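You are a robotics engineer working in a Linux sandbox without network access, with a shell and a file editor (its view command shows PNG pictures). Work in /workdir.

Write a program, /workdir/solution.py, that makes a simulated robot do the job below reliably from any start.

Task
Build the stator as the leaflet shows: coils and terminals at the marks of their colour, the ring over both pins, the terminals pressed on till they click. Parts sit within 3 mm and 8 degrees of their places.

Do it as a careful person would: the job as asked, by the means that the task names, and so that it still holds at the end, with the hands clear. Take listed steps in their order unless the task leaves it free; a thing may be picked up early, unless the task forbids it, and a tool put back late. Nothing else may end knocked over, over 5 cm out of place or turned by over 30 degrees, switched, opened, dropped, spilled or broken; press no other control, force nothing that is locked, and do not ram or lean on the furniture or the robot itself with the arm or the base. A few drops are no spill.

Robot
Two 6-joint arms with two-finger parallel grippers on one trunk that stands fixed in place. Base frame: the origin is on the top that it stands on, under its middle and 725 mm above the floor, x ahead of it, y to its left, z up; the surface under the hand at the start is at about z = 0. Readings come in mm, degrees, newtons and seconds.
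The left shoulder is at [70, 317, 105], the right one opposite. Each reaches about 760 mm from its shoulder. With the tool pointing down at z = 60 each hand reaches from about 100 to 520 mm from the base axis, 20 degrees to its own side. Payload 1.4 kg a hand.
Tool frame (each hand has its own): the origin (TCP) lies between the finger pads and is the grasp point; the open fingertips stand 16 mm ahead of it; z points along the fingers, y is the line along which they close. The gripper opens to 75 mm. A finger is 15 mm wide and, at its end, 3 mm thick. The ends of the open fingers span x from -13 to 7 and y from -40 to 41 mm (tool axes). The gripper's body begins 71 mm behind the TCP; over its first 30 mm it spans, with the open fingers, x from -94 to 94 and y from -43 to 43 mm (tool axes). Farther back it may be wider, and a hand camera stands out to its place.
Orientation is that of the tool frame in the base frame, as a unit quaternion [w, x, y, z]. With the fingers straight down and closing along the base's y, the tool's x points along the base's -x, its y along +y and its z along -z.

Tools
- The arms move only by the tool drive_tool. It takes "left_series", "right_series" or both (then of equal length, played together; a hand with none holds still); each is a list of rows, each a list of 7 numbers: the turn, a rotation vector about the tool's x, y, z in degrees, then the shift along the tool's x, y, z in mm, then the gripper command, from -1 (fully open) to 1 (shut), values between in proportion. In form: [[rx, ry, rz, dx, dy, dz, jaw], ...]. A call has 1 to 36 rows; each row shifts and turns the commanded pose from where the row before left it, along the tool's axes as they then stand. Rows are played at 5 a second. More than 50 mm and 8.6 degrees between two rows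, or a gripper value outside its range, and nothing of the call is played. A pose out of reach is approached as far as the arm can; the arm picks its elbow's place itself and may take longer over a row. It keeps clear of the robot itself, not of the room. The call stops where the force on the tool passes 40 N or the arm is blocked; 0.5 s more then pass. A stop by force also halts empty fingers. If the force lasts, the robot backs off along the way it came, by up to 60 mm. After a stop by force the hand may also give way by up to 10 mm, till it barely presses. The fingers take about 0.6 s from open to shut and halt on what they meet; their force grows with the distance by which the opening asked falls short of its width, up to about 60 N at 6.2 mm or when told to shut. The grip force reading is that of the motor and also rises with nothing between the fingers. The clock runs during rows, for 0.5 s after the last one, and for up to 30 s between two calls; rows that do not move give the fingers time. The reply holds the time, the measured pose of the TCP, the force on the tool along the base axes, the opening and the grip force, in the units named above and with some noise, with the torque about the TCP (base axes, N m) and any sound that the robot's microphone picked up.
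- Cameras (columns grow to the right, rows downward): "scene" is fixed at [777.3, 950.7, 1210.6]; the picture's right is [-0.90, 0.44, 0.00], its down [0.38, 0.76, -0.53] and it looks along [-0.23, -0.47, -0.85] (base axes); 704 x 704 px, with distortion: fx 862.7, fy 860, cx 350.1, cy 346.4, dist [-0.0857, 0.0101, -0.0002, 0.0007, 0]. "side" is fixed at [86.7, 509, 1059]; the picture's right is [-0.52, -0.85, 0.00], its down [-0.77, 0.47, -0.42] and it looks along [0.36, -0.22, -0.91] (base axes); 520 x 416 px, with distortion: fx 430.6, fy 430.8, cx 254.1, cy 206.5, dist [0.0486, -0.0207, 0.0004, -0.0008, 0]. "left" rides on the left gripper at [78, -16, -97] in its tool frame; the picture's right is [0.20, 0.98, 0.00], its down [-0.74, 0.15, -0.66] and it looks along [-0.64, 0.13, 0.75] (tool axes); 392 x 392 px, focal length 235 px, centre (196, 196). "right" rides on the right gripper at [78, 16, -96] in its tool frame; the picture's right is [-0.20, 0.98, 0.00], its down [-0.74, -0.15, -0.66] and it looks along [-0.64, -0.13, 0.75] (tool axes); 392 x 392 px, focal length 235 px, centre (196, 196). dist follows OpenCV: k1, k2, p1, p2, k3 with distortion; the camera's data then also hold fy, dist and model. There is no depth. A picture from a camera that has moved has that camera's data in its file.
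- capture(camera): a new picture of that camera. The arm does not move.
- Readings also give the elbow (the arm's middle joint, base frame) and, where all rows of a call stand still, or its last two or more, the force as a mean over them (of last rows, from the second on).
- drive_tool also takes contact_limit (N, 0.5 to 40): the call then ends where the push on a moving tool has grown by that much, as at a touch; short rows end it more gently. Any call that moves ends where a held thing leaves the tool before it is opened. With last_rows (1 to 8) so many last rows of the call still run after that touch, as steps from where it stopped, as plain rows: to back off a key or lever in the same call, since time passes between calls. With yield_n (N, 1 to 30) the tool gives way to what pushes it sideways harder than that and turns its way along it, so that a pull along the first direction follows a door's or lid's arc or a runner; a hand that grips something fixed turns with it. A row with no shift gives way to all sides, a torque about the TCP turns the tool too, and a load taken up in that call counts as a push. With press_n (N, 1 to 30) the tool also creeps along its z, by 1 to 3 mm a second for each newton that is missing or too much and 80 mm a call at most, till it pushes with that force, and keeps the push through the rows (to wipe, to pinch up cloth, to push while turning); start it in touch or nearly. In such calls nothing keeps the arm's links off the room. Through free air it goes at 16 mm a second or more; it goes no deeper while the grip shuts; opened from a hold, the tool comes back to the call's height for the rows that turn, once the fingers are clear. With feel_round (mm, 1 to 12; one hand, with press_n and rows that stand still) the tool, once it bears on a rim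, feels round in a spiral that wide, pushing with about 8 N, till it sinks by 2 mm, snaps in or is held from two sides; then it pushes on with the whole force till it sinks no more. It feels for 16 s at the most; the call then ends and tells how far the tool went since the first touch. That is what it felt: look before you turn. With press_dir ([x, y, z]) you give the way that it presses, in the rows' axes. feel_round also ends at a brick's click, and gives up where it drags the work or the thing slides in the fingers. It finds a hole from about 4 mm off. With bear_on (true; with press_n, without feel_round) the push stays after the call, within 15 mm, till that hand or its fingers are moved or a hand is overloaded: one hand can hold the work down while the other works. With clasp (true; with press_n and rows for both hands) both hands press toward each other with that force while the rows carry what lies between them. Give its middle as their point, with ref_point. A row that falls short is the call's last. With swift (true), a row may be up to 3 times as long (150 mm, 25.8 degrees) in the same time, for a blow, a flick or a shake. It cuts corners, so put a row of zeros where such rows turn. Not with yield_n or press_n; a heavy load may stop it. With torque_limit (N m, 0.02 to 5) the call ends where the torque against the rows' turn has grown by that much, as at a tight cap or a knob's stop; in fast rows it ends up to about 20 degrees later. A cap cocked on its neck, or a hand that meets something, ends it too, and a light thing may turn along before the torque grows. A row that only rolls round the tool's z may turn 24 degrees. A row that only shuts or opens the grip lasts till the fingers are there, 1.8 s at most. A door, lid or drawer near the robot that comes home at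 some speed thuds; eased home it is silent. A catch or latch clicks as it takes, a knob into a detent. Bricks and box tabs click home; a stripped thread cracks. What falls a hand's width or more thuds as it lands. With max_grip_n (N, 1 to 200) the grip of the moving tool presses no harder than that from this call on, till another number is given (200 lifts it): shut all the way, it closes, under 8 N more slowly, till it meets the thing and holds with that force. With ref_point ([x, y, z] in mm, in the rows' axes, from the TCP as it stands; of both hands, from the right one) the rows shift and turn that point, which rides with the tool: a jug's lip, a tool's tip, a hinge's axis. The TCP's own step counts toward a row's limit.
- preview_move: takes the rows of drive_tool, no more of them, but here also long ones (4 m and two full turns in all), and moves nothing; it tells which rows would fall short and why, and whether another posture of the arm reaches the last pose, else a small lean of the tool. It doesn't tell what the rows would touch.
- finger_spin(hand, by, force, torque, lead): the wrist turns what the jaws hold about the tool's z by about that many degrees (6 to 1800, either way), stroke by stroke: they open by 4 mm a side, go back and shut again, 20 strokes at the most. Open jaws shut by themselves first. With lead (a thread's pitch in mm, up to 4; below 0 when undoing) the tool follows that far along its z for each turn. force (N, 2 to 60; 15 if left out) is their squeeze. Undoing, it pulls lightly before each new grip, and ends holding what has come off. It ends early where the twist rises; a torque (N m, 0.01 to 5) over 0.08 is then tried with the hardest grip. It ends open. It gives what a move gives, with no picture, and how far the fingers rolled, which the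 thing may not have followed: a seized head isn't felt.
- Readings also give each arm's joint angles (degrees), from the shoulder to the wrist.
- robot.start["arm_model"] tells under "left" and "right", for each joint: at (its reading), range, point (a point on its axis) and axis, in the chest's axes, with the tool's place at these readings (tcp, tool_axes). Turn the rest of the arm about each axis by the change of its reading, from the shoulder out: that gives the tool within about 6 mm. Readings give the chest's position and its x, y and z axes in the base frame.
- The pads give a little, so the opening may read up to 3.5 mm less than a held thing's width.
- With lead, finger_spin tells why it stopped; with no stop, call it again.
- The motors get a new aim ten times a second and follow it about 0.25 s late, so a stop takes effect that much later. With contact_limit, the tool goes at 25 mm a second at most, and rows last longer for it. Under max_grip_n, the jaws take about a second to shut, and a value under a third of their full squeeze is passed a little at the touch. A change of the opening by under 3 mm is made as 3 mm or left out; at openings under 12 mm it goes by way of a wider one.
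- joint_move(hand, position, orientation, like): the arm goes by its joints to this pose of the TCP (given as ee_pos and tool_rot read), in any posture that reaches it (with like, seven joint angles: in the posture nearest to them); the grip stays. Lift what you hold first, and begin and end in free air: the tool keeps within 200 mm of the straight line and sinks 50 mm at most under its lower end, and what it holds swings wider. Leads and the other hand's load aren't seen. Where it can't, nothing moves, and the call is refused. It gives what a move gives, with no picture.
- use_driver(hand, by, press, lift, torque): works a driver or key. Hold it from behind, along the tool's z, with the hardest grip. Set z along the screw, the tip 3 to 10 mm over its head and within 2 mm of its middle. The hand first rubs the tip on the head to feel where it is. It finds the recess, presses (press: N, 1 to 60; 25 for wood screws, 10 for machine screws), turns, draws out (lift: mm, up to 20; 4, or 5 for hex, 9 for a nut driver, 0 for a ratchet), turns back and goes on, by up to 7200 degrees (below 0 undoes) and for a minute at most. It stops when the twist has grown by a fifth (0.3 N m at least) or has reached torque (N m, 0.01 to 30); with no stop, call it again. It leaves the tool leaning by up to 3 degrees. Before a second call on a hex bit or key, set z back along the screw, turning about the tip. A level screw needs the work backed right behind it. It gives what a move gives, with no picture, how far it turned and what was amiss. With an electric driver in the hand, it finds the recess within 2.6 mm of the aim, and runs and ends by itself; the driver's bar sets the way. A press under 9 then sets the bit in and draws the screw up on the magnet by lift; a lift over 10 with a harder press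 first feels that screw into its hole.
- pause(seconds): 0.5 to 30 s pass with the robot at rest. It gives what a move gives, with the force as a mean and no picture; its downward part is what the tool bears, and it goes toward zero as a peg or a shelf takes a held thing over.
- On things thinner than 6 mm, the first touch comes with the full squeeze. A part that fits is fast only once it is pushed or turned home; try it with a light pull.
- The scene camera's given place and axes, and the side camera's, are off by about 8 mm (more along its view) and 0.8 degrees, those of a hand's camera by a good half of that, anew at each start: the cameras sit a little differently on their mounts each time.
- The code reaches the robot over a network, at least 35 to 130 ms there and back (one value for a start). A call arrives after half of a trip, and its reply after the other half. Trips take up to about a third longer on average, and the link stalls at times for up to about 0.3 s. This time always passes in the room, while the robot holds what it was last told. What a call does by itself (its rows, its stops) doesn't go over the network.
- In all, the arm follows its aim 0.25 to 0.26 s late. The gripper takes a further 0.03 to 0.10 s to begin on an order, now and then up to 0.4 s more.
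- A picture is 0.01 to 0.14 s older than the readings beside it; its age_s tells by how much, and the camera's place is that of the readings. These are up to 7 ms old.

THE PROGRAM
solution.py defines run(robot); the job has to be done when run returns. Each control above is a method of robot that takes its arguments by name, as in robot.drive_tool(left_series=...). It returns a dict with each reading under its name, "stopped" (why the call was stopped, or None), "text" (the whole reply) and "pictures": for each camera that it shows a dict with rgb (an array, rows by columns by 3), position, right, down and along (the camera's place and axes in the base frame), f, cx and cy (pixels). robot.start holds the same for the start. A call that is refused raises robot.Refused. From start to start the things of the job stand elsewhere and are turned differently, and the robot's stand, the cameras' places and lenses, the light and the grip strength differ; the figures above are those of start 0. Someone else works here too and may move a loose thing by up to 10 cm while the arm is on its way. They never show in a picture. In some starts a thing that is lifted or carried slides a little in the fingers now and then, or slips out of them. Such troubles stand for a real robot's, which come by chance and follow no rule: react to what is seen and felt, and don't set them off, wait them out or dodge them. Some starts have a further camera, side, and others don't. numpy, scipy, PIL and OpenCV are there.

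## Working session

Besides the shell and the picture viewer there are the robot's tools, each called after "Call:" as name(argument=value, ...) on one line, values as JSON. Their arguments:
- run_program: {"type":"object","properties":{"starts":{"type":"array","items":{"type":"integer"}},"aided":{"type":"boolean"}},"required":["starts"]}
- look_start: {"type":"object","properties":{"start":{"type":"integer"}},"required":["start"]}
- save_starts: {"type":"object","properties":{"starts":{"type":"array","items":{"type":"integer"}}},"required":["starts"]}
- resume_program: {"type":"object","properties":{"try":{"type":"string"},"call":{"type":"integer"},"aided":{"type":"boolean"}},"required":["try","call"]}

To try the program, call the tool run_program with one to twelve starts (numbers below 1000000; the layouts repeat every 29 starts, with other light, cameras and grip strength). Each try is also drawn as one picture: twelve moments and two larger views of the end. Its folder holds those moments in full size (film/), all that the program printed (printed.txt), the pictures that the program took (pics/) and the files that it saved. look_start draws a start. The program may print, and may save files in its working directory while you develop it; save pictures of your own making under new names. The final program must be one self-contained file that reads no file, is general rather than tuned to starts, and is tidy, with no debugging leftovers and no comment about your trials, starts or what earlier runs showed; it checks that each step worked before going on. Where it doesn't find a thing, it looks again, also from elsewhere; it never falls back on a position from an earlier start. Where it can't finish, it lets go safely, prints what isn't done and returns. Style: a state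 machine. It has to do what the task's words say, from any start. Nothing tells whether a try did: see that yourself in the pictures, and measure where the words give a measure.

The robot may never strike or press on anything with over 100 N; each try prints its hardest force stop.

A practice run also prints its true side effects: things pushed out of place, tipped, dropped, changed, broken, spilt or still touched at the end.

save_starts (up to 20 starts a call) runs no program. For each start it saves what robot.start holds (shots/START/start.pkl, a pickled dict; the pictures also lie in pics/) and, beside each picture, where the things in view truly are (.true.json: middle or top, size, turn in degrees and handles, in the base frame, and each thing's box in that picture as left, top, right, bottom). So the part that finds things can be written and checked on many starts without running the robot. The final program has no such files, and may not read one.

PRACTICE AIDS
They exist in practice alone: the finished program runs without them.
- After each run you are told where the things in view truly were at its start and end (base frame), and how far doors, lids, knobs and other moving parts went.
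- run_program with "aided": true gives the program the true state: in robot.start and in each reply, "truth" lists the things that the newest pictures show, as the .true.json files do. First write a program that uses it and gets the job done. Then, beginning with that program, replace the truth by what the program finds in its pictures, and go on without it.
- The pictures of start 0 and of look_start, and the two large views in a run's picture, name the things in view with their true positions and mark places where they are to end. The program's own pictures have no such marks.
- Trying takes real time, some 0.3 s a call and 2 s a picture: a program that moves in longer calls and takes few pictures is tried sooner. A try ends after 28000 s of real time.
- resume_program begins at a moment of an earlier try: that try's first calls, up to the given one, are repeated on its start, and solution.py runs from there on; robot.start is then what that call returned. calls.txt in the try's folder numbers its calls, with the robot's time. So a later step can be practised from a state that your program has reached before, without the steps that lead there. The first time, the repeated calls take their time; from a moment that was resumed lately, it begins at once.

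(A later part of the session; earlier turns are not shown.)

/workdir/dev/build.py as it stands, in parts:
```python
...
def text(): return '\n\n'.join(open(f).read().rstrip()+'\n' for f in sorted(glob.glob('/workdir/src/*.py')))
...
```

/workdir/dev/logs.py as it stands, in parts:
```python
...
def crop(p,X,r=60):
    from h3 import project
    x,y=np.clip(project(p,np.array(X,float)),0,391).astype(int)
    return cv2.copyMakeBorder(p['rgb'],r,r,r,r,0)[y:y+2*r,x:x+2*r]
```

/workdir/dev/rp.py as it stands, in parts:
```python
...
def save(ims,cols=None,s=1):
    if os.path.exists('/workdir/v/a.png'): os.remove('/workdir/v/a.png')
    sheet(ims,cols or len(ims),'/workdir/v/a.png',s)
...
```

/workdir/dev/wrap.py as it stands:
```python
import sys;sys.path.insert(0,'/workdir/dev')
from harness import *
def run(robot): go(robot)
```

```bash
cd /workdir; ls runs/045_start188/pics | grep png | sort -n | tr '\n' ' ' | tail -c 1500; echo; ls runs/045_start188/pics | grep -E "scene|side" | grep png | sort -n | tr '\n' ' '; cat dev/mp.py | head -30; cat dev/torture.py | head -40
```

```text
9_left.png 809_left.png 814_left.png 824_left.png 829_left.png 839_left.png 846_left.png 851_left.png 855_left.png 859_left.png 863_left.png 891_left.png 895_left.png 899_left.png 920_left.png 923_left.png 927_left.png 939_left.png 944_left.png 953_left.png 956_scene.png 957_side.png 962_left.png 966_left.png 976_left.png 981_left.png 985_left.png 994_left.png 999_left.png 1009_left.png 1015_left.png 1019_left.png 1030_left.png 1035_left.png 1045_left.png 1050_left.png 1059_left.png 1063_left.png 1074_left.png 1079_left.png 1088_left.png 1092_left.png 1102_left.png 1107_left.png 1111_left.png 1119_left.png 1132_left.png 1137_left.png 1143_left.png 1146_scene.png 1147_side.png 1151_left.png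 1155_left.png 1159_left.png 1162_scene.png 1163_side.png 1167_left.png 1171_left.png 1175_left.png 1179_left.png 1183_left.png 1200_left.png 1205_left.png 1221_left.png 1227_left.png 1231_left.png 1237_left.png 1243_left.png 1249_left.png 1256_left.png 1262_left.png 1263_scene.png 1264_side.png 1268_left.png 1272_left.png 1276_left.png 1282_left.png 1288_left.png 1294_left.png 1300_left.png 1306_left.png 1312_left.png 1318_left.png 1319_scene.png 1320_side.png 1324_left.png 1328_left.png 1332_left.png 1336_left.png 1340_left.png 1344_left.png 1349_left.png 1353_left.png 1357_left.png 1360_left.png 1364_left.png 1367_left.png 1371_left.png 1377_left.png 1383_left.png 1389_left.png 1396_left.png 1402_left.png 1408_left.png 1414_left.png 1420_left.png 1426_left.png 1432_left.png 1438_left.png 
000_scene.png 000_side.png 005_scene.png 006_side.png 067_scene.png 068_side.png 468_scene.png 469_side.png 707_scene.png 708_side.png 956_scene.png 957_side.png 1146_scene.png 1147_side.png 1162_scene.png 1163_side.png 1263_scene.png 1264_side.png 1319_scene.png 1320_side.png from rp import *
def snap(run,c,st='*'): 
    job=pickle.load(open(sorted(glob.glob(folder(run)+f'/snap_{c}_{st}.pkl' if c!='end' else folder(run)+'/snap_end.pkl'))[-1],'rb'));return job
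def hmap(job,centre,r=300,but=(),marks=(),s=2):
    ob=Obstacles(job.world,*but);H=ob.maps[0]
    im=cv2.applyColorMap(np.uint8(np.clip(np.sqrt(H/120)*255,0,255)),cv2.COLORMAP_TURBO)[...,::-1].copy()
    px=lambda p:tuple(((np.array(p[:2])-MAP_LOW)/2).astype(int).tolist())
    cv2.circle(im,px(job.arm.base),24,(255,255,255),1)
    for m in marks: cv2.circle(im,px(m),2,(255,255,255),-1)
    x,y=px(centre);R=r//2;im=cv2.copyMakeBorder(im,R,R,R,R,0)[y:y+2*R,x:x+2*R]
    return cv2.resize(im[::-1],None,None,s,s,0)
_snap=snap
def snap(*a):
    job=_snap(*a)
    for arm in job.arms:
        if len(arm.errors)==18: arm.errors=np.r_[arm.errors,0,0]
    return job
import sys;sys.path.insert(0,'/workdir/dev')
from harness import *
def body(job,pr):
    state=job.fold_arms
    while state!=job.choose: state=state()
    w,arm,world,robot=job.worker,job.arm,job.world,job.robot;rng=np.random.default_rng(int(world.housing[0,3]*100))
    coils=sorted(world.loose('coil'),key=lambda p:abs(norm(p.place-arm.base)-330)+rng.uniform(0,100))[:4]
    for part in coils+sorted(world.loose('terminal'),key=lambda p:abs(norm(p.place-arm.base)-330))[:1]:
        try:
            job.part=part;w.look_closely(part)
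            move=w.hover(part,job.release_poses(part))
            if move is None: continue
            w.take(part,move)
            for k in range(300):
                guess=part.place+(world.housing[:3,3]-part.place)*rng.uniform(0,0.9);guess[2]=0
                hand=shift(guess+rng.uniform(125,150)*Z)@turn(rng.normal(0,15,3)*[1,1,0])@turn((bearing(guess-arm.base)+rng.uniform(-80,80))*Z)@FLIP
                if slack(arm.joints_for(hand))>5: break
            w.travel_to(hand);w.held=None;arm.grip(70);part.pose=shift(guess);world.lose(part);pr('dropped',part,guess)
        except Trouble as e:
            pr('trouble',e)
            if w.held: w.held=None;arm.grip(70)
            with suppress(Trouble): w.lift(45)
    job.state=job.search;job.run()
def run(robot): go(robot,body)
```

```bash
cd /workdir; python3 - <<'E'
import numpy as np
from PIL import Image,ImageDraw
d='runs/045_start188/pics/'
def sheet(names,out,cols,size,crop=None):
    ims=[]
    for n in names:
        im=Image.open(d+n+'.png').convert('RGB')
        if crop: im=im.crop(crop)
        im=im.resize(size);ImageDraw.Draw(im).text((4,4),n,fill=(255,255,0));ims.append(im)
    W=Image.new('RGB',(cols*size[0],-(-len(ims)//cols)*size[1]))
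    for i,im in enumerate(ims): W.paste(im,(i%cols*size[0],i//cols*size[1]))
    W.save(out)
sheet([f'{n}_left' for n in (1137,1143,1151,1155,1159,1167,1171,1175,1179,1183,1200,1205,1221,1227,1231,1237,1243,1249,1256,1262)],'v/a.png',5,(330,330))
E
```

```text
(no output)
```

View /workdir/v/a.png

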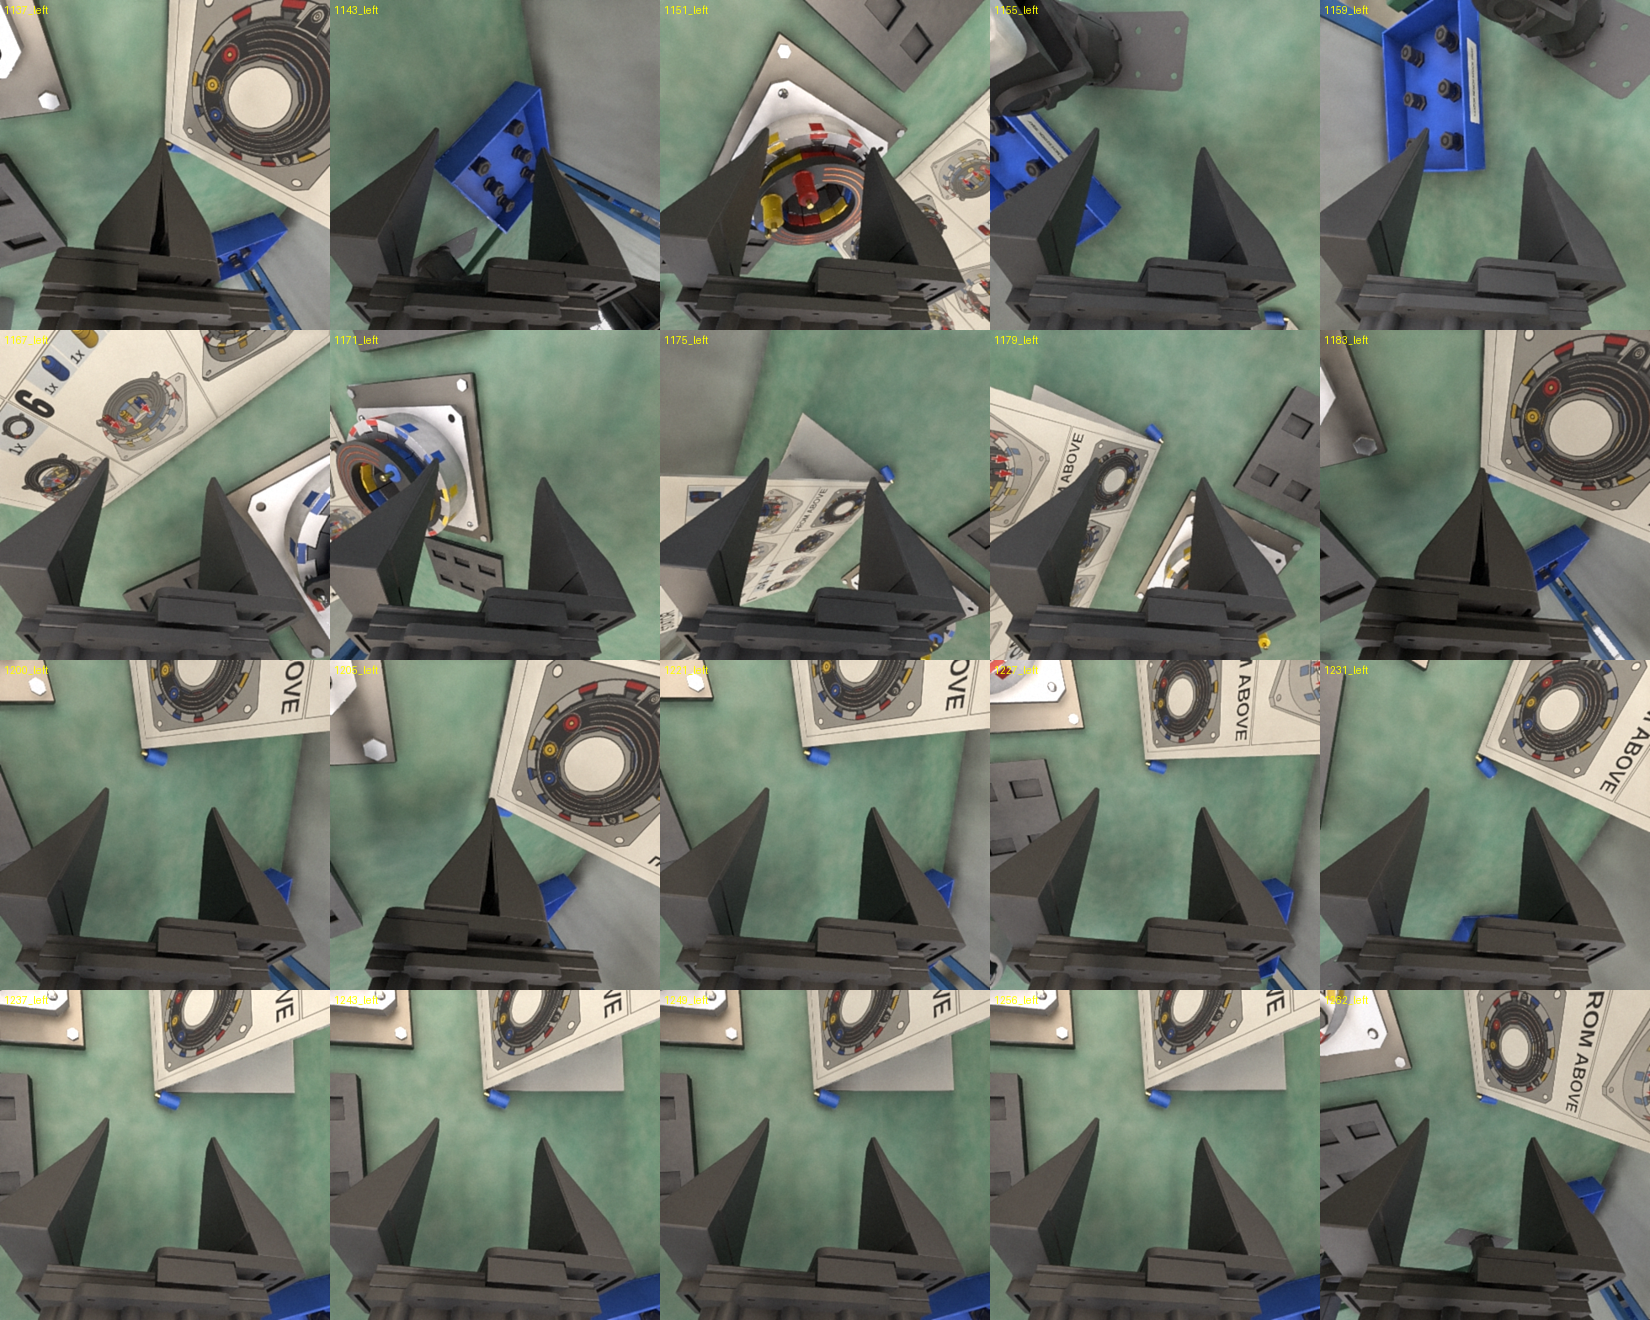

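```bash
cd /workdir; python3 - <<'E'
import numpy as np
from PIL import Image,ImageDraw
d='runs/045_start188/pics/'
ims=[]
for n in ('000','067','468','707','956','1146'):
    im=Image.open(d+n+'_scene.png').convert('RGB').crop((400,280,620,500)).resize((275,275));ImageDraw.Draw(im).text((4,4),n,fill=(255,255,0));ims.append(im)
for n in (1102,1107,1111,1119,1132,1137):
    im=Image.open(d+f'{n}_left.png').convert('RGB').resize((275,275));ImageDraw.Draw(im).text((4,4),str(n),fill=(255,255,0));ims.append(im)
W=Image.new('RGB',(6*275,550))
for i,im in enumerate(ims): W.paste(im,(i%6*275,i//6*275))
W.save('v/a.png')
E
awk '$1>=1040 && $1<=1100' runs/045_start188/calls.txt | tr '\n' ';' | cut -c1-1800; grep -n "def leaflet_shape" -A14 src/*.py | cut -c1-170
```

```text
1040 1464.5 s preview_move;1041 1467.1 s drive_tool;1042 1467.2 s preview_move;1043 1468.5 s drive_tool;1044 1469.3 s drive_tool;1045 1470.9 s drive_tool;1046 1471.0 s preview_move;1047 1472.8 s drive_tool;1048 1473.8 s pause;1049 1473.9 s capture;1050 1475.1 s joint_move;1051 1475.3 s preview_move;1052 1478.8 s drive_tool;1053 1479.9 s pause;1054 1480.0 s capture;1055 1481.1 s preview_move;1056 1483.7 s drive_tool;1057 1484.7 s pause;1058 1484.8 s capture;1059 1485.9 s preview_move;1060 1487.7 s drive_tool;1061 1489.5 s drive_tool;1062 1490.3 s drive_tool;1063 1492.7 s drive_tool;1064 1495.1 s drive_tool;1065 1496.2 s pause;1066 1496.3 s capture;1067 1499.8 s drive_tool;1068 1499.9 s preview_move;1069 1501.5 s drive_tool;1070 1503.7 s drive_tool;1071 1506.3 s drive_tool;1072 1508.5 s drive_tool;1073 1511.1 s drive_tool;1074 1512.5 s drive_tool;1075 1512.6 s preview_move;1076 1514.2 s drive_tool;1077 1515.2 s pause;1078 1515.3 s capture;1079 1517.4 s joint_move;1080 1517.6 s preview_move;1081 1525.4 s drive_tool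;1082 1526.5 s pause;1083 1526.6 s capture;1084 1556.7 s preview_move;1085 1558.5 s drive_tool;1086 1558.9 s preview_move;1087 1561.7 s drive_tool;1088 1562.8 s pause;1089 1562.8 s capture;1090 1563.7 s preview_move;1091 1565.5 s drive_tool;1092 1565.6 s capture;1093 1565.7 s capture;1094 1569.5 s preview_move;1095 1574.8 s drive_tool;1096 1575.9 s pause;1097 1576.0 s capture;1098 1576.4 s preview_move;1099 1581.0 s drive_tool;1100 1582.0 s pause;
src/c_models.py:102:def leaflet_shape(margin=0):
src/c_models.py-103-    """Its origin is in the middle of its foot, and x points to the reader."""
src/c_models.py-104-    section = ((margin, 0), (margin - 150, 260 + margin), (-190 - margin, 0))
src/c_models.py-105-    return Shape([([[x, y, z] for x, z in section for y in (-208 - margin, 208 + margin)], DARK)])
```

View /workdir/v/a.png

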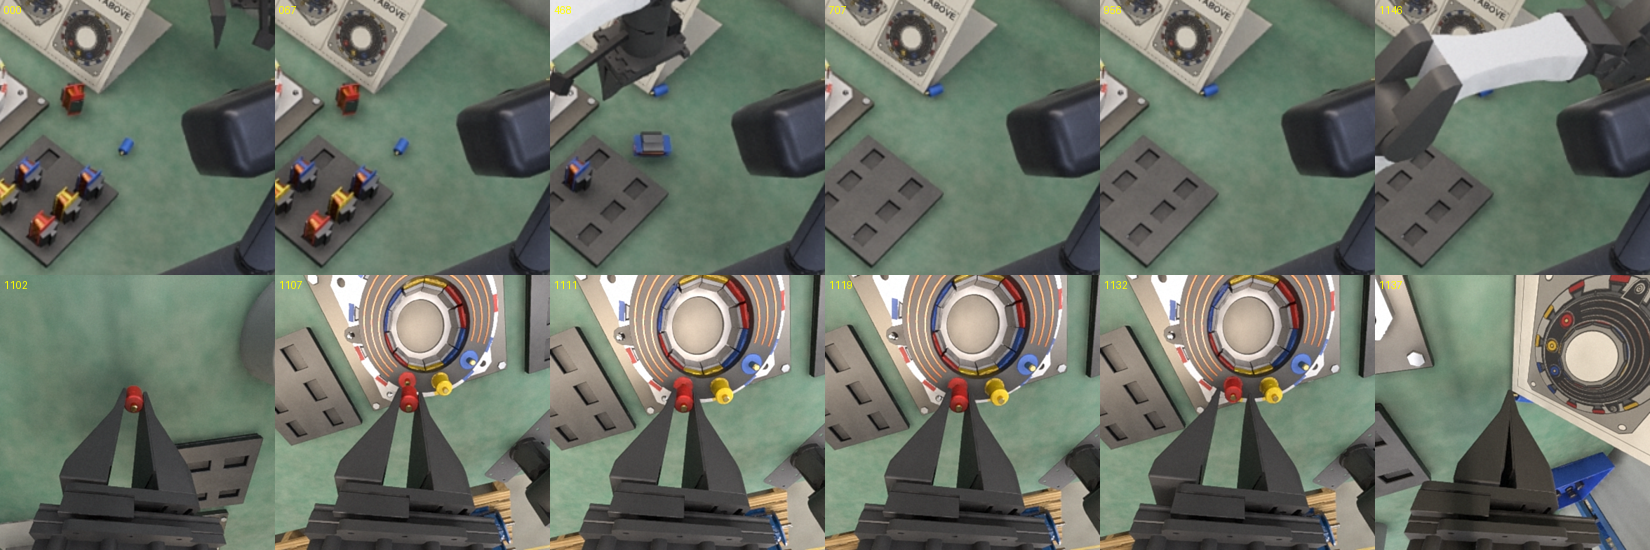

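```bash
cd /workdir; python3 - <<'E'
import numpy as np,glob,os
from PIL import Image,ImageDraw
d='runs/045_start186/pics/'
fs=sorted(glob.glob(d+'*_right.png'),key=lambda f:int(os.path.basename(f).split('_')[0]))
print(len(fs))
fs=fs[40::4][:60]
W=Image.new('RGB',(10*170,6*170))
for i,f in enumerate(fs):
    im=Image.open(f).convert('RGB').resize((170,170));ImageDraw.Draw(im).text((4,4),os.path.basename(f)[:-10],fill=(255,255,0));W.paste(im,(i%10*170,i//10*170))
W.save('v/a.png')
E
```

```text
360
```

View /workdir/v/a.png

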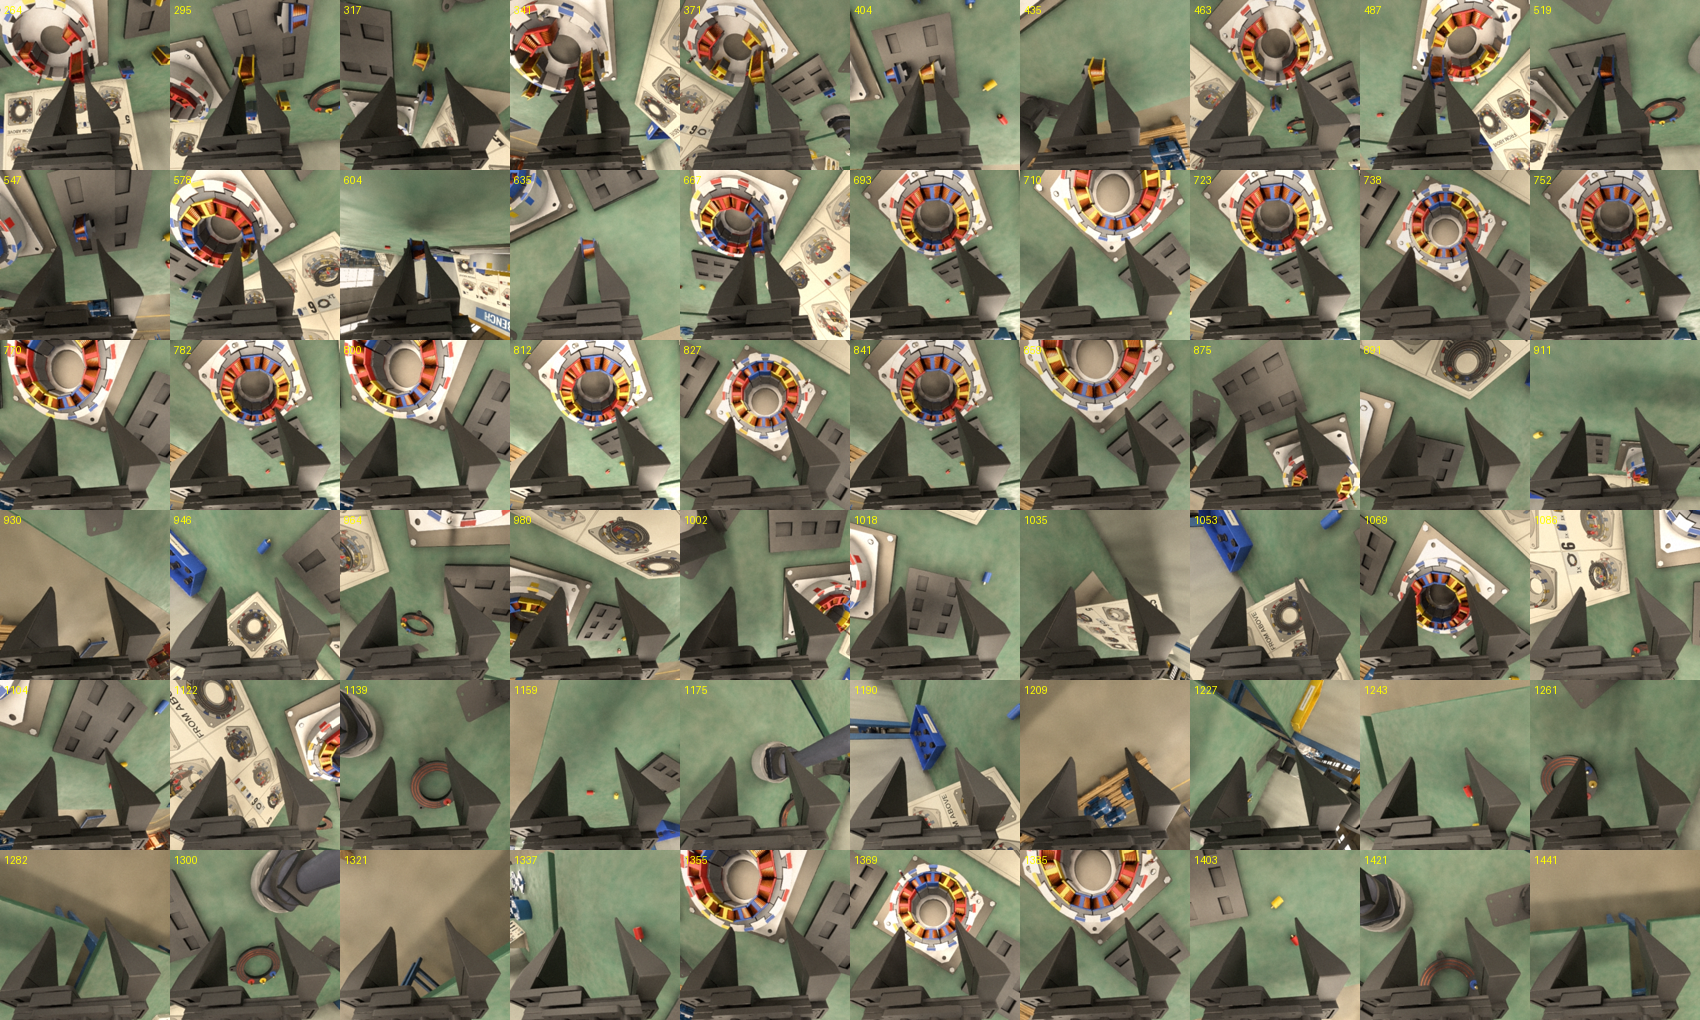

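```bash
cd /workdir; cat src/g_finding.py; sed -n 1,110p src/d_view.py
```

```text
# ---------------------------------------------------------------------------------------------- finding things


def top_view(view, image, z, low, high, cell):
    """An image of a view as it would look from straight above, if all in it lay at the height z."""
    plane = grid(np.arange(low[0], high[0], cell), np.arange(low[1], high[1], cell))
    return sample(image, view.project(np.dstack([plane, np.full(plane.shape[:2], z)])))


def find_housing(view, low=(-100, -750), high=(800, 750), cell=2):
    """Seeks the twelve marks on their white rim. Returns a score and the pose, which may be half a turn off."""
    image = top_view(view, view.rgb, RIM, low, high, cell)
    red, green, blue = np.moveaxis(image, -1, 0)
    value, least = image.max(-1) + 20, image.min(-1)
    tints = np.dstack([red - np.maximum(green, blue), np.minimum(red, green) - blue,
                       1.3 * (blue - np.maximum(red, green))])
    tints = 127 * (tints / value[..., None] + 1)
    marks = cv2.GaussianBlur(ramp(tints - cv2.medianBlur(np.uint8(tints.clip(0, 255)), 15), 0, 25), (0, 0), 1.2)
    white = ramp(least / value, 0.55, 0.7) * ramp(least / np.percentile(view.rgb.max(-1), 70), 0.7, 0.9)
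    white = cv2.GaussianBlur(np.float32(white), (0, 0), 1)
    border = 80 // cell

    def around(layer, radius, angle):
        x, y = border + (polar(radius, angle)[:2] / cell).round().astype(int)
        return layer[y:y + layer.shape[0] - 2 * border, x:x + layer.shape[1] - 2 * border]

    best = 0, np.eye(4)
    for yaw in range(0, 30, 3):
        gaps = [around(white, 71.5, yaw + 30 * slot + 15) for slot in range(12)]
        seen = [around(marks, 74.4, yaw + 30 * slot) * (gaps[slot] + gaps[slot - 1])[..., None] / 2
                for slot in range(12)]
        for first in range(6):
            scores = sum(seen[(first + slot) % 12][..., slot_colour(slot)] for slot in range(12))
            if scores.max() > best[0]:
                cells = np.array(np.unravel_index(scores.argmax(), scores.shape)[::-1]) + border
                best = scores.max(), shift([*(low + cell * cells), 0]) @ turn((yaw + 30 * first) * Z)
    return best


def find_leaflet(views, housing):
    """Seeks the outline of the leaflet, which faces the housing from beyond it. Returns its pose."""
    corners = np.array([[0, -208, 0], [0, 208, 0], [-150, 208, 260], [-150, -208, 260]])
    outline = [(np.linspace(a, b, 9)[1:-1], 8 * (c - b) / norm(c - b))
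               for a, b, c in zip(corners, np.roll(corners, -1, 0), np.roll(corners, -2, 0))]
    sides = [np.vstack([points + side * inward for points, inward in outline]) for side in (1, -1)]
    offsets = grid(np.arange(-330, -100, 6), np.arange(-200, 201, 6), [0]).reshape(-1, 1, 3)
    lights = []
    for view in views:
        paper = np.log(view.rgb[..., 0] + 20) * ramp(view.rgb.min(-1) / (view.rgb.max(-1) + 1), 0.3, 0.5)
        lights.append(np.dstack([cv2.GaussianBlur(paper, (0, 0), 1), view.uncovered()]))
    best = 0, np.eye(4)
    for yaw in range(0, 360, 2):
        frame = shift(housing[:3, 3]) @ turn(yaw * Z)
        if frame[:3, 0] @ housing[:3, 3] < 0.3 * norm(housing[:3, 3]):
            scores = 0
            for view, light in zip(views, lights):
                inside, outside = (sample(light, view.project(apply(frame, points + offsets))) for points in sides)
                contrast = np.clip(inside[..., 0] - outside[..., 0], -0.1, 0.3) - 0.08
                scores += (contrast * inside[..., 1] * outside[..., 1]).sum(1)
            if scores.max() > best[0]:
                best = scores.max(), frame @ shift(offsets[scores.argmax(), 0])
    return best[1]


@dataclass(eq=False)
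class Part:
    """A coil, ring or terminal. Detail is the pixels per mm at which it was last seen, and evidence says how sure
    it is which end of a terminal is which."""
    kind: str
    colour: int
    pose: np.ndarray
    detail: float = 0.0
    quality: float = 0.0
    evidence: float = 0.0
    sure: bool = False
    placed: bool = False
    clicked: bool = False
    failures: int = 0
    doubts: int = 0
    failed_grasps: tuple = ()

    @property
    def shape(self):
        if self.kind == "ring":
            return ring_shape()
        return coil_shape(self.colour) if self.kind == "coil" else terminal_shape(self.colour)

    @property
    def place(self):
        return self.pose[:3, 3]

    @property
    def lowest(self):
        return apply(self.pose, self.shape.corners)[:, 2].min()

    @property
    def known(self):
        """Whether it is made out for sure, or has at least held up in a near view."""
        return self.sure or self.detail > 0.75 and self.failures < 2

    def gap_to(self, other):
        return norm(self.place - other.place) - self.shape.radius - other.shape.radius

    def share_in(self, other):
        """How much of it lies within another part."""
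        if self.gap_to(other) > 0:
            return 0.0
        return (other.shape.distance(apply(inverse(other.pose) @ self.pose, self.shape.edges[::5, 0])) < 0).mean()

    def __str__(self):
        return "ring" if self.kind == "ring" else f"{COLOURS[self.colour]} {self.kind}"


# The directions in a part's own axes that can point up when it rests, the usual ones first.
RESTS = {"coil": ([Z], [X, -X, [0.26, 0.97, 0], [0.26, -0.97, 0], [-0.83, 0.55, 0], [-0.83, -0.55, 0],
                        [-0.58, 0, 0.82], -Z, [-0.68, 0, -0.74]]),
         "terminal": ([X, Z], []), "ring": ([Z], [])}


def resting(shape, up, place, yaws, support=0.0):
    """The poses, one for each yaw, of a shape that rests at a place with a direction of its own pointing up."""
    up = np.array(up) / norm(up)
    tip = turn(180 * X if up[2] < -0.99 else angle_between(up, Z) * np.cross(up, Z) / max(norm(np.cross(up, Z)), 1e-9))
    return shift([*place[:2], support - (shape.corners @ up).min()]) @ spin(2, np.array(yaws, float)) @ tip


def refined(view, part, sigma, reaches=(4, 2.5, 1.5), least=25):
    """The part as the view's edges place it; its quality is zero unless they bear it out over least mm."""
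    pose, share, length = fit_pose([(view, part.shape)], part.pose, sigma, reaches)
    detail, agreement = view.scale(pose[:3, 3]), colour_agreement(view, part.shape, pose)
    quality = (share > 0.25 and agreement > 0.4 and length > least * detail) * length * share * agreement
    return replace(part, pose=pose, detail=detail, quality=quality, sure=quality > 100 * max(detail, 0.7))


def sighted(view, part, sigma=(6, 6, 4, 1.5, 1.5, 12), reaches=(4, 2.5, 1.5)):
    """Like refined, for a part that lies by itself: it has to explain all colour about it, so fainter edges do."""
    if part.kind == "ring":
        return refined(view, part, sigma, reaches)
    pose, share, length = fit_pose([(view, part.shape)], part.pose, sigma, reaches)
    detail, overlap = view.scale(pose[:3, 3]), colour_overlap(view, part.shape, pose, part.colour)
    outline = length / max(detail, 0.7) / (120 if part.kind == "coil" else 20)
    sound = share > 0.15 and overlap > 0.45 and outline > 0.4 and colour_agreement(view, part.shape, pose) > 0.25
    sure = (sound and share > 0.22 and overlap > 0.6 and outline > 1
            and view.shows(apply(pose, 1.5 * part.shape.corners)).mean() > 0.7)
    return replace(part, pose=pose, detail=detail, quality=sound * length * share * overlap ** 2, sure=sure)


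END_FOR_END = shift(-7 * Z) @ turn(180 * Y)


def tip_evidence(view, part):
    """How much better patches of even colour explain a terminal's two ends as it is posed than end for end."""
    span = np.arange(-20, 20.1, 0.4) * view.scale(part.place)
    pixels = (view.project(apply(part.pose, -3.5 * Z)) + grid(span, span)).reshape(-1, 2)
    casts = [view.cast(part.shape, pose, pixels) for pose in (part.pose, part.pose @ END_FOR_END)]
    body, brass = (np.uint8((casts[0][1] == kind) | (casts[1][1] == kind)).reshape(len(span), -1)
                   for kind in (part.colour, BRASS))
    keep = (cv2.dilate(brass, np.ones((11, 11))) > cv2.morphologyEx(body, cv2.MORPH_GRADIENT, np.ones((7, 7)))).ravel()
    keep &= view.inside(pixels) & (view.free_range(pixels) > norm(part.place - view.pose[:3, 3]) - 10)
    if keep.sum() < 50:
        return 0.0
    ends = norm(pixels[keep, None] - view.project(apply(part.pose, [9 * Z, -16 * Z])), axis=-1).argmin(1)
    colours = np.log(sample(view.rgb, pixels[keep, None])[:, 0] + 30)
    colours -= 0.6 * colours.mean(1, keepdims=True)
    misfits = []
    for _, materials, normals in casts:
        patches = (2 * materials + abs(normals[:, 2]).round())[keep] + 20 * ends
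        misfits.append(sum(np.log(colours[patches == patch].var(0).sum() + 0.002) * (patches == patch).sum()
                           for patch in set(patches)))
    return (misfits[1] - misfits[0]) / 1000


def socket_evidence(view, part):
    """How well it fits a terminal's pose that the end turned to the camera has a dark middle, or has none."""
    eye = apply(inverse(part.pose), view.pose[:3, 3])
    facing = -eye[2] / norm(eye)
    circles = apply(part.pose, [[polar(radius, angle, -14 if facing > 0 else 7.5) for angle in range(0, 360, 20)]
                                for radius in (1, 5.5)])
    if abs(facing) < 0.4 or not view.shows(circles[0]).all():
        return 0.0
    middle, rim = np.median(np.log(sample(view.rgb, view.project(circles))[..., 1] + 20), axis=1)
    return 0.4 * facing * (np.clip(rim - middle, 0, 0.8) - 0.27)


def right_way_round(view, part, before=None):
    """The part; a terminal is turned end for end if the view and what was known before speak for that."""
    if part.kind != "terminal":
        return part
    evidence = tip_evidence(view, part) + socket_evidence(view, part)
    if before is not None:
        evidence += 0.5 * before.evidence * before.pose[:3, 2] @ part.pose[:3, 2]
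    return replace(part, pose=part.pose @ END_FOR_END if evidence < 0 else part.pose, evidence=abs(evidence))


def tipped(view, part):
    """The part, tipped and turned step by step until its picture fits best; it may lean on something."""
    pose, turns = part.pose, np.vstack([np.zeros(6), np.eye(6)[3:], -np.eye(6)[3:]])
    for step in (20, 20, 12, 12, 6):
        pose = match(view, part.shape, [nudge(pose, step * way) for way in turns], 6)[0][1]
    return sighted(view, replace(part, pose=pose), (6, 6, 8, 10, 10, 12), (6, 4, 4, 2.5, 2.5, 1.5))


def grounded(view, part):
    """A part that seems about as low as the top is taken to rest on it, which tells its range better than its size."""
    if part.lowest > (7 if part.kind != "coil" else 3 if part.detail < 1.2 else -2):
        return part
    pose = part.pose
    if part.kind != "coil":
        up = pose[2, :3] * ([0, 0, 1] if abs(pose[2, 2]) > 0.7 else [1, 1, 0])
        axis = np.cross(pose[:3, :3] @ up / norm(up), Z)
        pose = nudge(pose, np.r_[0, 0, 0, np.degrees(axis)])
    ray = part.place - view.pose[:3, 3]
    pose = shift(-ray / ray[2] * apply(pose, part.shape.corners)[:, 2].min()) @ pose
    found = sighted(view, replace(part, pose=pose), (3, 3, 0.1, 0.3, 0.3, 5), (2.5, 1.5))
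    return found if found.quality > 0.5 * part.quality else part


def identify(view, colour, pixel):
    """The coil or terminal that best explains the colour at a pixel, or None."""
    found = []
    behind = view.pose[2, 3] + view.free_range(np.array([pixel]))[0] * view.rays(pixel)[2]
    levels = (10, FLOOR, RIM, COIL_TOP, RING_TOP)
    supports = [0] if behind < 5 else [level for level in levels if abs(level - behind) < 30]
    for support, rarity, kind in itertools.product(supports, (0, 1), ("terminal", "coil")):
        shape = Part(kind, colour, None).shape
        for up in RESTS[kind][rarity]:
            lift = support or 2 * (kind == "coil")
            height = resting(shape, up, (0, 0), [0], lift)[0, 2, 3]
            yaws = [0] if kind == "terminal" and up[2] else range(0, 360, 15)
            poses = resting(shape, up, view.at_height(pixel, height), yaws, lift)
            matches = match(view, shape, poses, 0.8 * shape.radius)
            back = inverse(matches[0][1])
            other = next((item for item in matches if norm(rotation_vector(item[1] @ back)) > 100), None)
            found += [(item[0] * (1 - 0.05 * rarity), Part(kind, colour, item[1]))
                      for item in (matches[0], other) if item]
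    found.sort(key=lambda item: -item[0])
    coils, terminals = ([part for score, part in found if part.kind == kind and score > 60]
                        for kind in ("coil", "terminal"))
    best = max((sighted(view, part) for part in coils[:8] + terminals[:3]), key=lambda part: part.quality, default=None)
    if coils and not best.sure and view.scale(coils[0].place) > 0.8:
        leaning = max((tipped(view, part) for part in coils[:6]), key=lambda part: part.quality)
        best = leaning if leaning.quality > 1.5 * best.quality else best
    return best if best and best.quality else None


def colour_spots(view):
    """The patches of part colours that no known body explains, as (colour, pixel), the largest first."""
    spots = []
    for colour in COLOURS:
        mask = np.uint8((view.likeness[..., colour] > 0.5) * view.uncovered((colour, COPPER, DARK, BRASS)))
        count, labels = cv2.connectedComponents(cv2.dilate(mask, np.ones((5, 5))))
        for label in range(1, count):
            pixels = np.argwhere((labels == label) & (mask > 0))[:, ::-1]
            place = view.at_height(pixels.mean(0), 20)
            area = len(pixels) / view.scale(place) ** 2
            if len(pixels) > 12 and 50 < area < 3000 and norm(place - view.pose[:3, 3]) < 600:
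                spots.append((area, colour, pixels.mean(0)))
    return [spot[1:] for spot in sorted(spots, key=lambda spot: -spot[0])]


def identify_ring(view, spots):
    """The ring, if two of the spots are discs on it, or None."""
    found = []
    for (first, a), (second, b) in itertools.combinations(spots, 2):
        discs = [polar(51, POSTS[colour]) for colour in (first, second)]
        a, b = view.at_height([a, b], 12) * [1, 1, 0]
        if first != second and abs(norm(b - a) - norm(discs[1] - discs[0])) < 7:
            heading = bearing(b - a) - bearing(discs[1] - discs[0])
            pose = shift((a + b) / 2) @ turn(heading * Z) @ shift(-(discs[0] + discs[1]) / 2)
            poses = [nudge(pose, np.array([0, 0, 0, 0, 0, yaw])) for yaw in (-4, 0, 4)]
            score, pose = match(view, ring_shape(), poses, 10)[0]
            if score > 900:
                found.append(refined(view, Part("ring", RED, pose), (6, 6, 4, 2, 2, 6), (6, 4, 2.5, 1.5)))
    best = max(found, key=lambda part: part.quality, default=None)
    return best if best and best.sure else None


def seek_ring(view, place):
    """The ring as it lies on or near its place on the housing."""
    poses = [place @ turn(yaw * Z) for yaw in range(-30, 31, 5)]
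    fits = [refined(view, Part("ring", RED, pose), (8, 8, 6, 6, 6, 6), (8, 6, 4, 2.5, 1.5))
            for _, pose in match(view, ring_shape(), poses, 35)[:3]]
    return max(fits, key=lambda fit: fit.quality)
# ---------------------------------------------------------------------------------------------- pictures


class View:
    """A picture with its camera's pose, and the bodies known to stand in it as (shape, pose) pairs."""

    def __init__(self, picture, pose=None, bodies=()):
        self.rgb = np.asarray(picture["rgb"], np.float32)
        self.focal = np.array([picture["f"], picture.get("fy", picture["f"])])
        self.centre = np.array([picture["cx"], picture["cy"]]) - 0.5
        self.dist = np.array(picture.get("dist", np.zeros(5)), float)
        self.pose = stated_pose(picture) if pose is None else pose
        self.bodies = list(bodies)

    def among(self, bodies):
        """The same view with further bodies in it."""
        view = copy.copy(self)
        view.likeness, view.bodies = self.likeness, self.bodies + list(bodies)
        return view

    def moved(self, motion):
        view = self.among([])
        view.pose, view.bodies = motion @ self.pose, [(shape, motion @ pose) for shape, pose in self.bodies]
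        return view

    def project(self, points):
        local = apply(inverse(self.pose), points)
        flat = local[..., :2] / np.maximum(local[..., 2:], 1)
        square = np.minimum((flat ** 2).sum(-1, keepdims=True), 2)
        pixels = flat * (1 + square * (self.dist[0] + square * self.dist[1])) * self.focal + self.centre
        return np.where(local[..., 2:] > 1, pixels, -1e4)

    def rays(self, pixels):
        """The unit directions in which the pixels look."""
        bent = flat = (np.asarray(pixels, float) - self.centre) / self.focal
        for _ in range(4 * self.dist.any()):
            square = (flat ** 2).sum(-1, keepdims=True)
            flat = bent / (1 + square * (self.dist[0] + square * self.dist[1]))
        rays = np.concatenate([flat, np.ones_like(flat[..., :1])], -1) @ self.pose[:3, :3].T
        return rays / norm(rays, axis=-1, keepdims=True)

    def at_height(self, pixels, z):
        rays = self.rays(pixels)
        return self.pose[:3, 3] + rays * (z - self.pose[2, 3]) / np.minimum(rays[..., 2:], -1e-3)

    def inside(self, pixels, margin=0):
        return ((pixels >= margin) & (pixels <= np.array(self.rgb.shape[1::-1]) - 1 - margin)).all(-1)

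    def cast(self, shape, pose, pixels):
        back = inverse(pose)
        return shape.cast(apply(back, self.pose[:3, 3]), self.rays(pixels) @ back[:3, :3].T)

    def scale(self, point):
        """Pixels to the mm at a point."""
        return self.focal[0] / max(apply(inverse(self.pose), point)[2], 1)

    def free_range(self, pixels):
        """How far each pixel sees before a known body is in the way."""
        ranges, rays = np.full(len(pixels), np.inf), self.rays(pixels)
        for shape, pose in self.bodies:
            back = inverse(pose)
            eye, local = apply(back, self.pose[:3, 3]), rays @ back[:3, :3].T
            near = np.flatnonzero(norm(np.cross(local, eye), axis=1) < shape.radius)
            if len(near):
                ranges[near] = np.minimum(ranges[near], shape.cast(eye, local[near])[0])
        return ranges

    def uncovered(self, materials=range(NOTHING)):
        """For each pixel, 1 where no known block of these materials lies in it or next to it, else 0."""
        covered = np.zeros(self.rgb.shape[:2], np.uint8)
        for shape, pose in self.bodies:
            for corners, material in shape.blocks:
                pixels = self.project(apply(pose, corners)) if material in materials else np.zeros((0, 2))
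                pixels = pixels[pixels[:, 0] != -1e4].clip(-3000, 3000)
                if len(pixels) > 2:
                    cv2.fillConvexPoly(covered, cv2.convexHull(np.int32(pixels.round())), 1)
        return np.float32(1 - cv2.dilate(covered, np.ones((7, 7))))

    def shows(self, points, margin=0):
        """Which points lie in the picture with nothing known before them."""
        pixels = self.project(points)
        seen = self.inside(pixels, margin)
        seen[seen] = self.free_range(pixels[seen]) > norm(points[seen] - self.pose[:3, 3], axis=1) - 2
        return seen

    @cached_property
    def likeness(self):
        """For each pixel, from 0 to 1, how much it looks like each material."""
        rgb = cv2.GaussianBlur(self.rgb, (0, 0), 0.5)
        hue, _, value = np.moveaxis(cv2.cvtColor(rgb, cv2.COLOR_RGB2HSV), -1, 0)
        colour = (value - rgb.min(-1)) / (value + 12)

        def hues(middle, half, soft):
            return ramp(abs(wrap(hue - middle)), half + soft, half)

        greenness = np.log(cv2.GaussianBlur(rgb, (0, 0), 0.8) + 10) @ np.float32([-0.5, 1, -0.5])
        green = ramp(greenness, 0.05, 0.1) * hues(130, 50, 20)
        usual = np.percentile(value[green > 0.5], 60) if (green > 0.5).sum() > 2000 else 140
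        table = green * ramp(value, 0.5 * usual, 0.65 * usual)
        glare = hues(57, 6, 5) * ramp(colour, 0.13, 0.22) * ramp(value, 190, 220)
        grey = ramp(colour, 0.38, 0.26) * (1 - table) * (1 - glare)
        return np.stack([hues(-2, 11, 6) * ramp(colour, 0.22, 0.38),
                         np.maximum(hues(50, 9, 6) * ramp(colour, 0.26, 0.42), glare),
                         hues(222, 14, 10) * ramp(colour, 0.18, 0.34), hues(26, 12, 6) * ramp(colour, 0.25, 0.4),
                         grey, grey * ramp(value, 170, 110), hues(42, 18, 10) * ramp(colour, 0.1, 0.25), table,
                         np.ones_like(hue)], -1).astype(np.float32)


def stated_pose(picture):
    pose = shift(picture["position"])
```

```bash
cd /workdir; cp dev/wrap.py solution.py
```

```text
(no output)
```

Call:
run_program(starts=[186,188])

```text
start 186: the program ran to its end; ended at 1412 s after 1032 calls; force stops 0; side effects: none; picture: runs/046_start186/film.png
truly, at the start (base frame, mm): red coil middle [159.0, -130.0, 31.0], turned -45.0 degrees; red coil middle [535.0, -285.0, 26.0], turned -136.0 degrees; yellow coil middle [208.0, -179.0, 31.0], turned -45.0 degrees; yellow coil middle [339.0, -413.0, 26.0], turned -22.0 degrees; blue coil middle [123.0, -166.0, 31.0], turned -45.0 degrees; blue coil middle [592.0, -377.0, 26.0], turned 144.0 degrees; red coil middle [341.0, -585.0, 26.0], turned 41.0 degrees; red coil middle [173.0, -215.0, 31.0], turned -45.0 degrees; yellow coil middle [518.0, -468.0, 31.0], turned -45.0 degrees; yellow coil middle [259.0, -44.0, 26.0], turned 36.0 degrees; blue coil middle [468.0, -419.0, 31.0], turned -45.0 degrees; blue coil middle [333.0, -92.0, 26.0], turned -143.0 degrees; connection ring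 middle [195.0, 75.0, 13.0], turned 136.0 degrees; red terminal middle [501.0, -662.0, 8.0], turned -105.0 degrees; yellow terminal middle [541.0, -580.0, 8.0], turned -12.0 degrees; blue terminal middle [630.0, -451.0, 8.0], turned 44.0 degrees
truly, at the end (base frame, mm): red coil middle [405.0, -306.0, 46.0], turned -45.0 degrees; red coil middle [419.0, -282.0, 46.0], turned -14.0 degrees; yellow coil middle [331.0, -306.0, 46.0], turned -135.0 degrees; yellow coil middle [317.0, -282.0, 46.0], turned -165.0 degrees; blue coil middle [354.0, -319.0, 46.0], turned -105.0 degrees; blue coil middle [381.0, -218.0, 46.0], turned 75.0 degrees; red coil middle [330.0, -232.0, 46.0], turned 135.0 degrees; red coil middle [318.0, -255.0, 46.0], turned 165.0 degrees; yellow coil middle [419.0, -255.0, 46.0], turned 15.0 degrees; yellow coil middle [405.0, -232.0, 46.0], turned 45.0 degrees; blue coil middle [382.0, -319.0, 46.0], turned -76.0 degrees; blue coil middle [354.0, -218.0, 46.0], turned 105.0 degrees; connection ring middle [363.0, -264.0, 84.0], turned -45.0 degrees; red terminal middle [317.0, -274.0, 99.0], turned 141.0 degrees; yellow terminal middle [332.0, -305.0, 99.0], turned -131.0 degrees; blue terminal middle [364.0, -320.0, 99.0], turned 156.0 degrees

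start 188: the program ran to its end; ended at 1440 s after 1068 calls; force stops 0; side effects: none; picture: runs/046_start188/film.png
truly, at the start (base frame, mm): red coil middle [516.0, 390.0, 31.0], turned -135.0 degrees; red coil middle [356.0, 20.0, 26.0], turned 10.0 degrees; yellow coil middle [466.0, 341.0, 31.0], turned -135.0 degrees; yellow coil middle [182.0, 133.0, 31.0], turned -135.0 degrees; blue coil middle [481.0, 425.0, 31.0], turned -135.0 degrees; blue coil middle [203.0, 12.0, 31.0], turned -135.0 degrees; red coil middle [133.0, 83.0, 31.0], turned -135.0 degrees; red coil middle [431.0, 376.0, 31.0], turned -135.0 degrees; yellow coil middle [168.0, 48.0, 31.0], turned -135.0 degrees; yellow coil middle [616.0, 417.0, 26.0], turned -65.0 degrees; blue coil middle [217.0, 97.0, 31.0], turned -135.0 degrees; blue coil middle [545.0, 289.0, 27.0], turned 120.0 degrees; connection ring middle [742.0, 509.0, 13.0], turned -170.0 degrees; red terminal middle [-50.0, 193.0, 8.0], turned 133.0 degrees; yellow terminal middle [57.0, 86.0, 14.0], turned -128.0 degrees; blue terminal middle [276.0, -49.0, 8.0], turned -34.0 degrees
truly, at the end (base frame, mm): red coil middle [354.0, 148.0, 46.0], turned -105.0 degrees; red coil middle [381.0, 249.0, 46.0], turned 74.0 degrees; yellow coil middle [382.0, 147.0, 46.0], turned -76.0 degrees; yellow coil middle [405.0, 161.0, 46.0], turned -45.0 degrees; blue coil middle [418.0, 185.0, 46.0], turned -15.0 degrees; blue coil middle [317.0, 212.0, 46.0], turned 165.0 degrees; red coil middle [330.0, 161.0, 46.0], turned -134.0 degrees; red coil middle [405.0, 236.0, 46.0], turned 44.0 degrees; yellow coil middle [331.0, 236.0, 46.0], turned 135.0 degrees; yellow coil middle [354.0, 249.0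, 46.0], turned 105.0 degrees; blue coil middle [317.0, 185.0, 46.0], turned -163.0 degrees; blue coil middle [418.0, 212.0, 46.0], turned 14.0 degrees; connection ring middle [373.0, 203.0, 84.0], turned -135.0 degrees; red terminal middle [364.0, 249.0, 99.0], turned 88.0 degrees; yellow terminal middle [332.0, 234.0, 99.0], turned 23.0 degrees; blue terminal middle [317.0, 202.0, 99.0], turned 170.0 degrees
```

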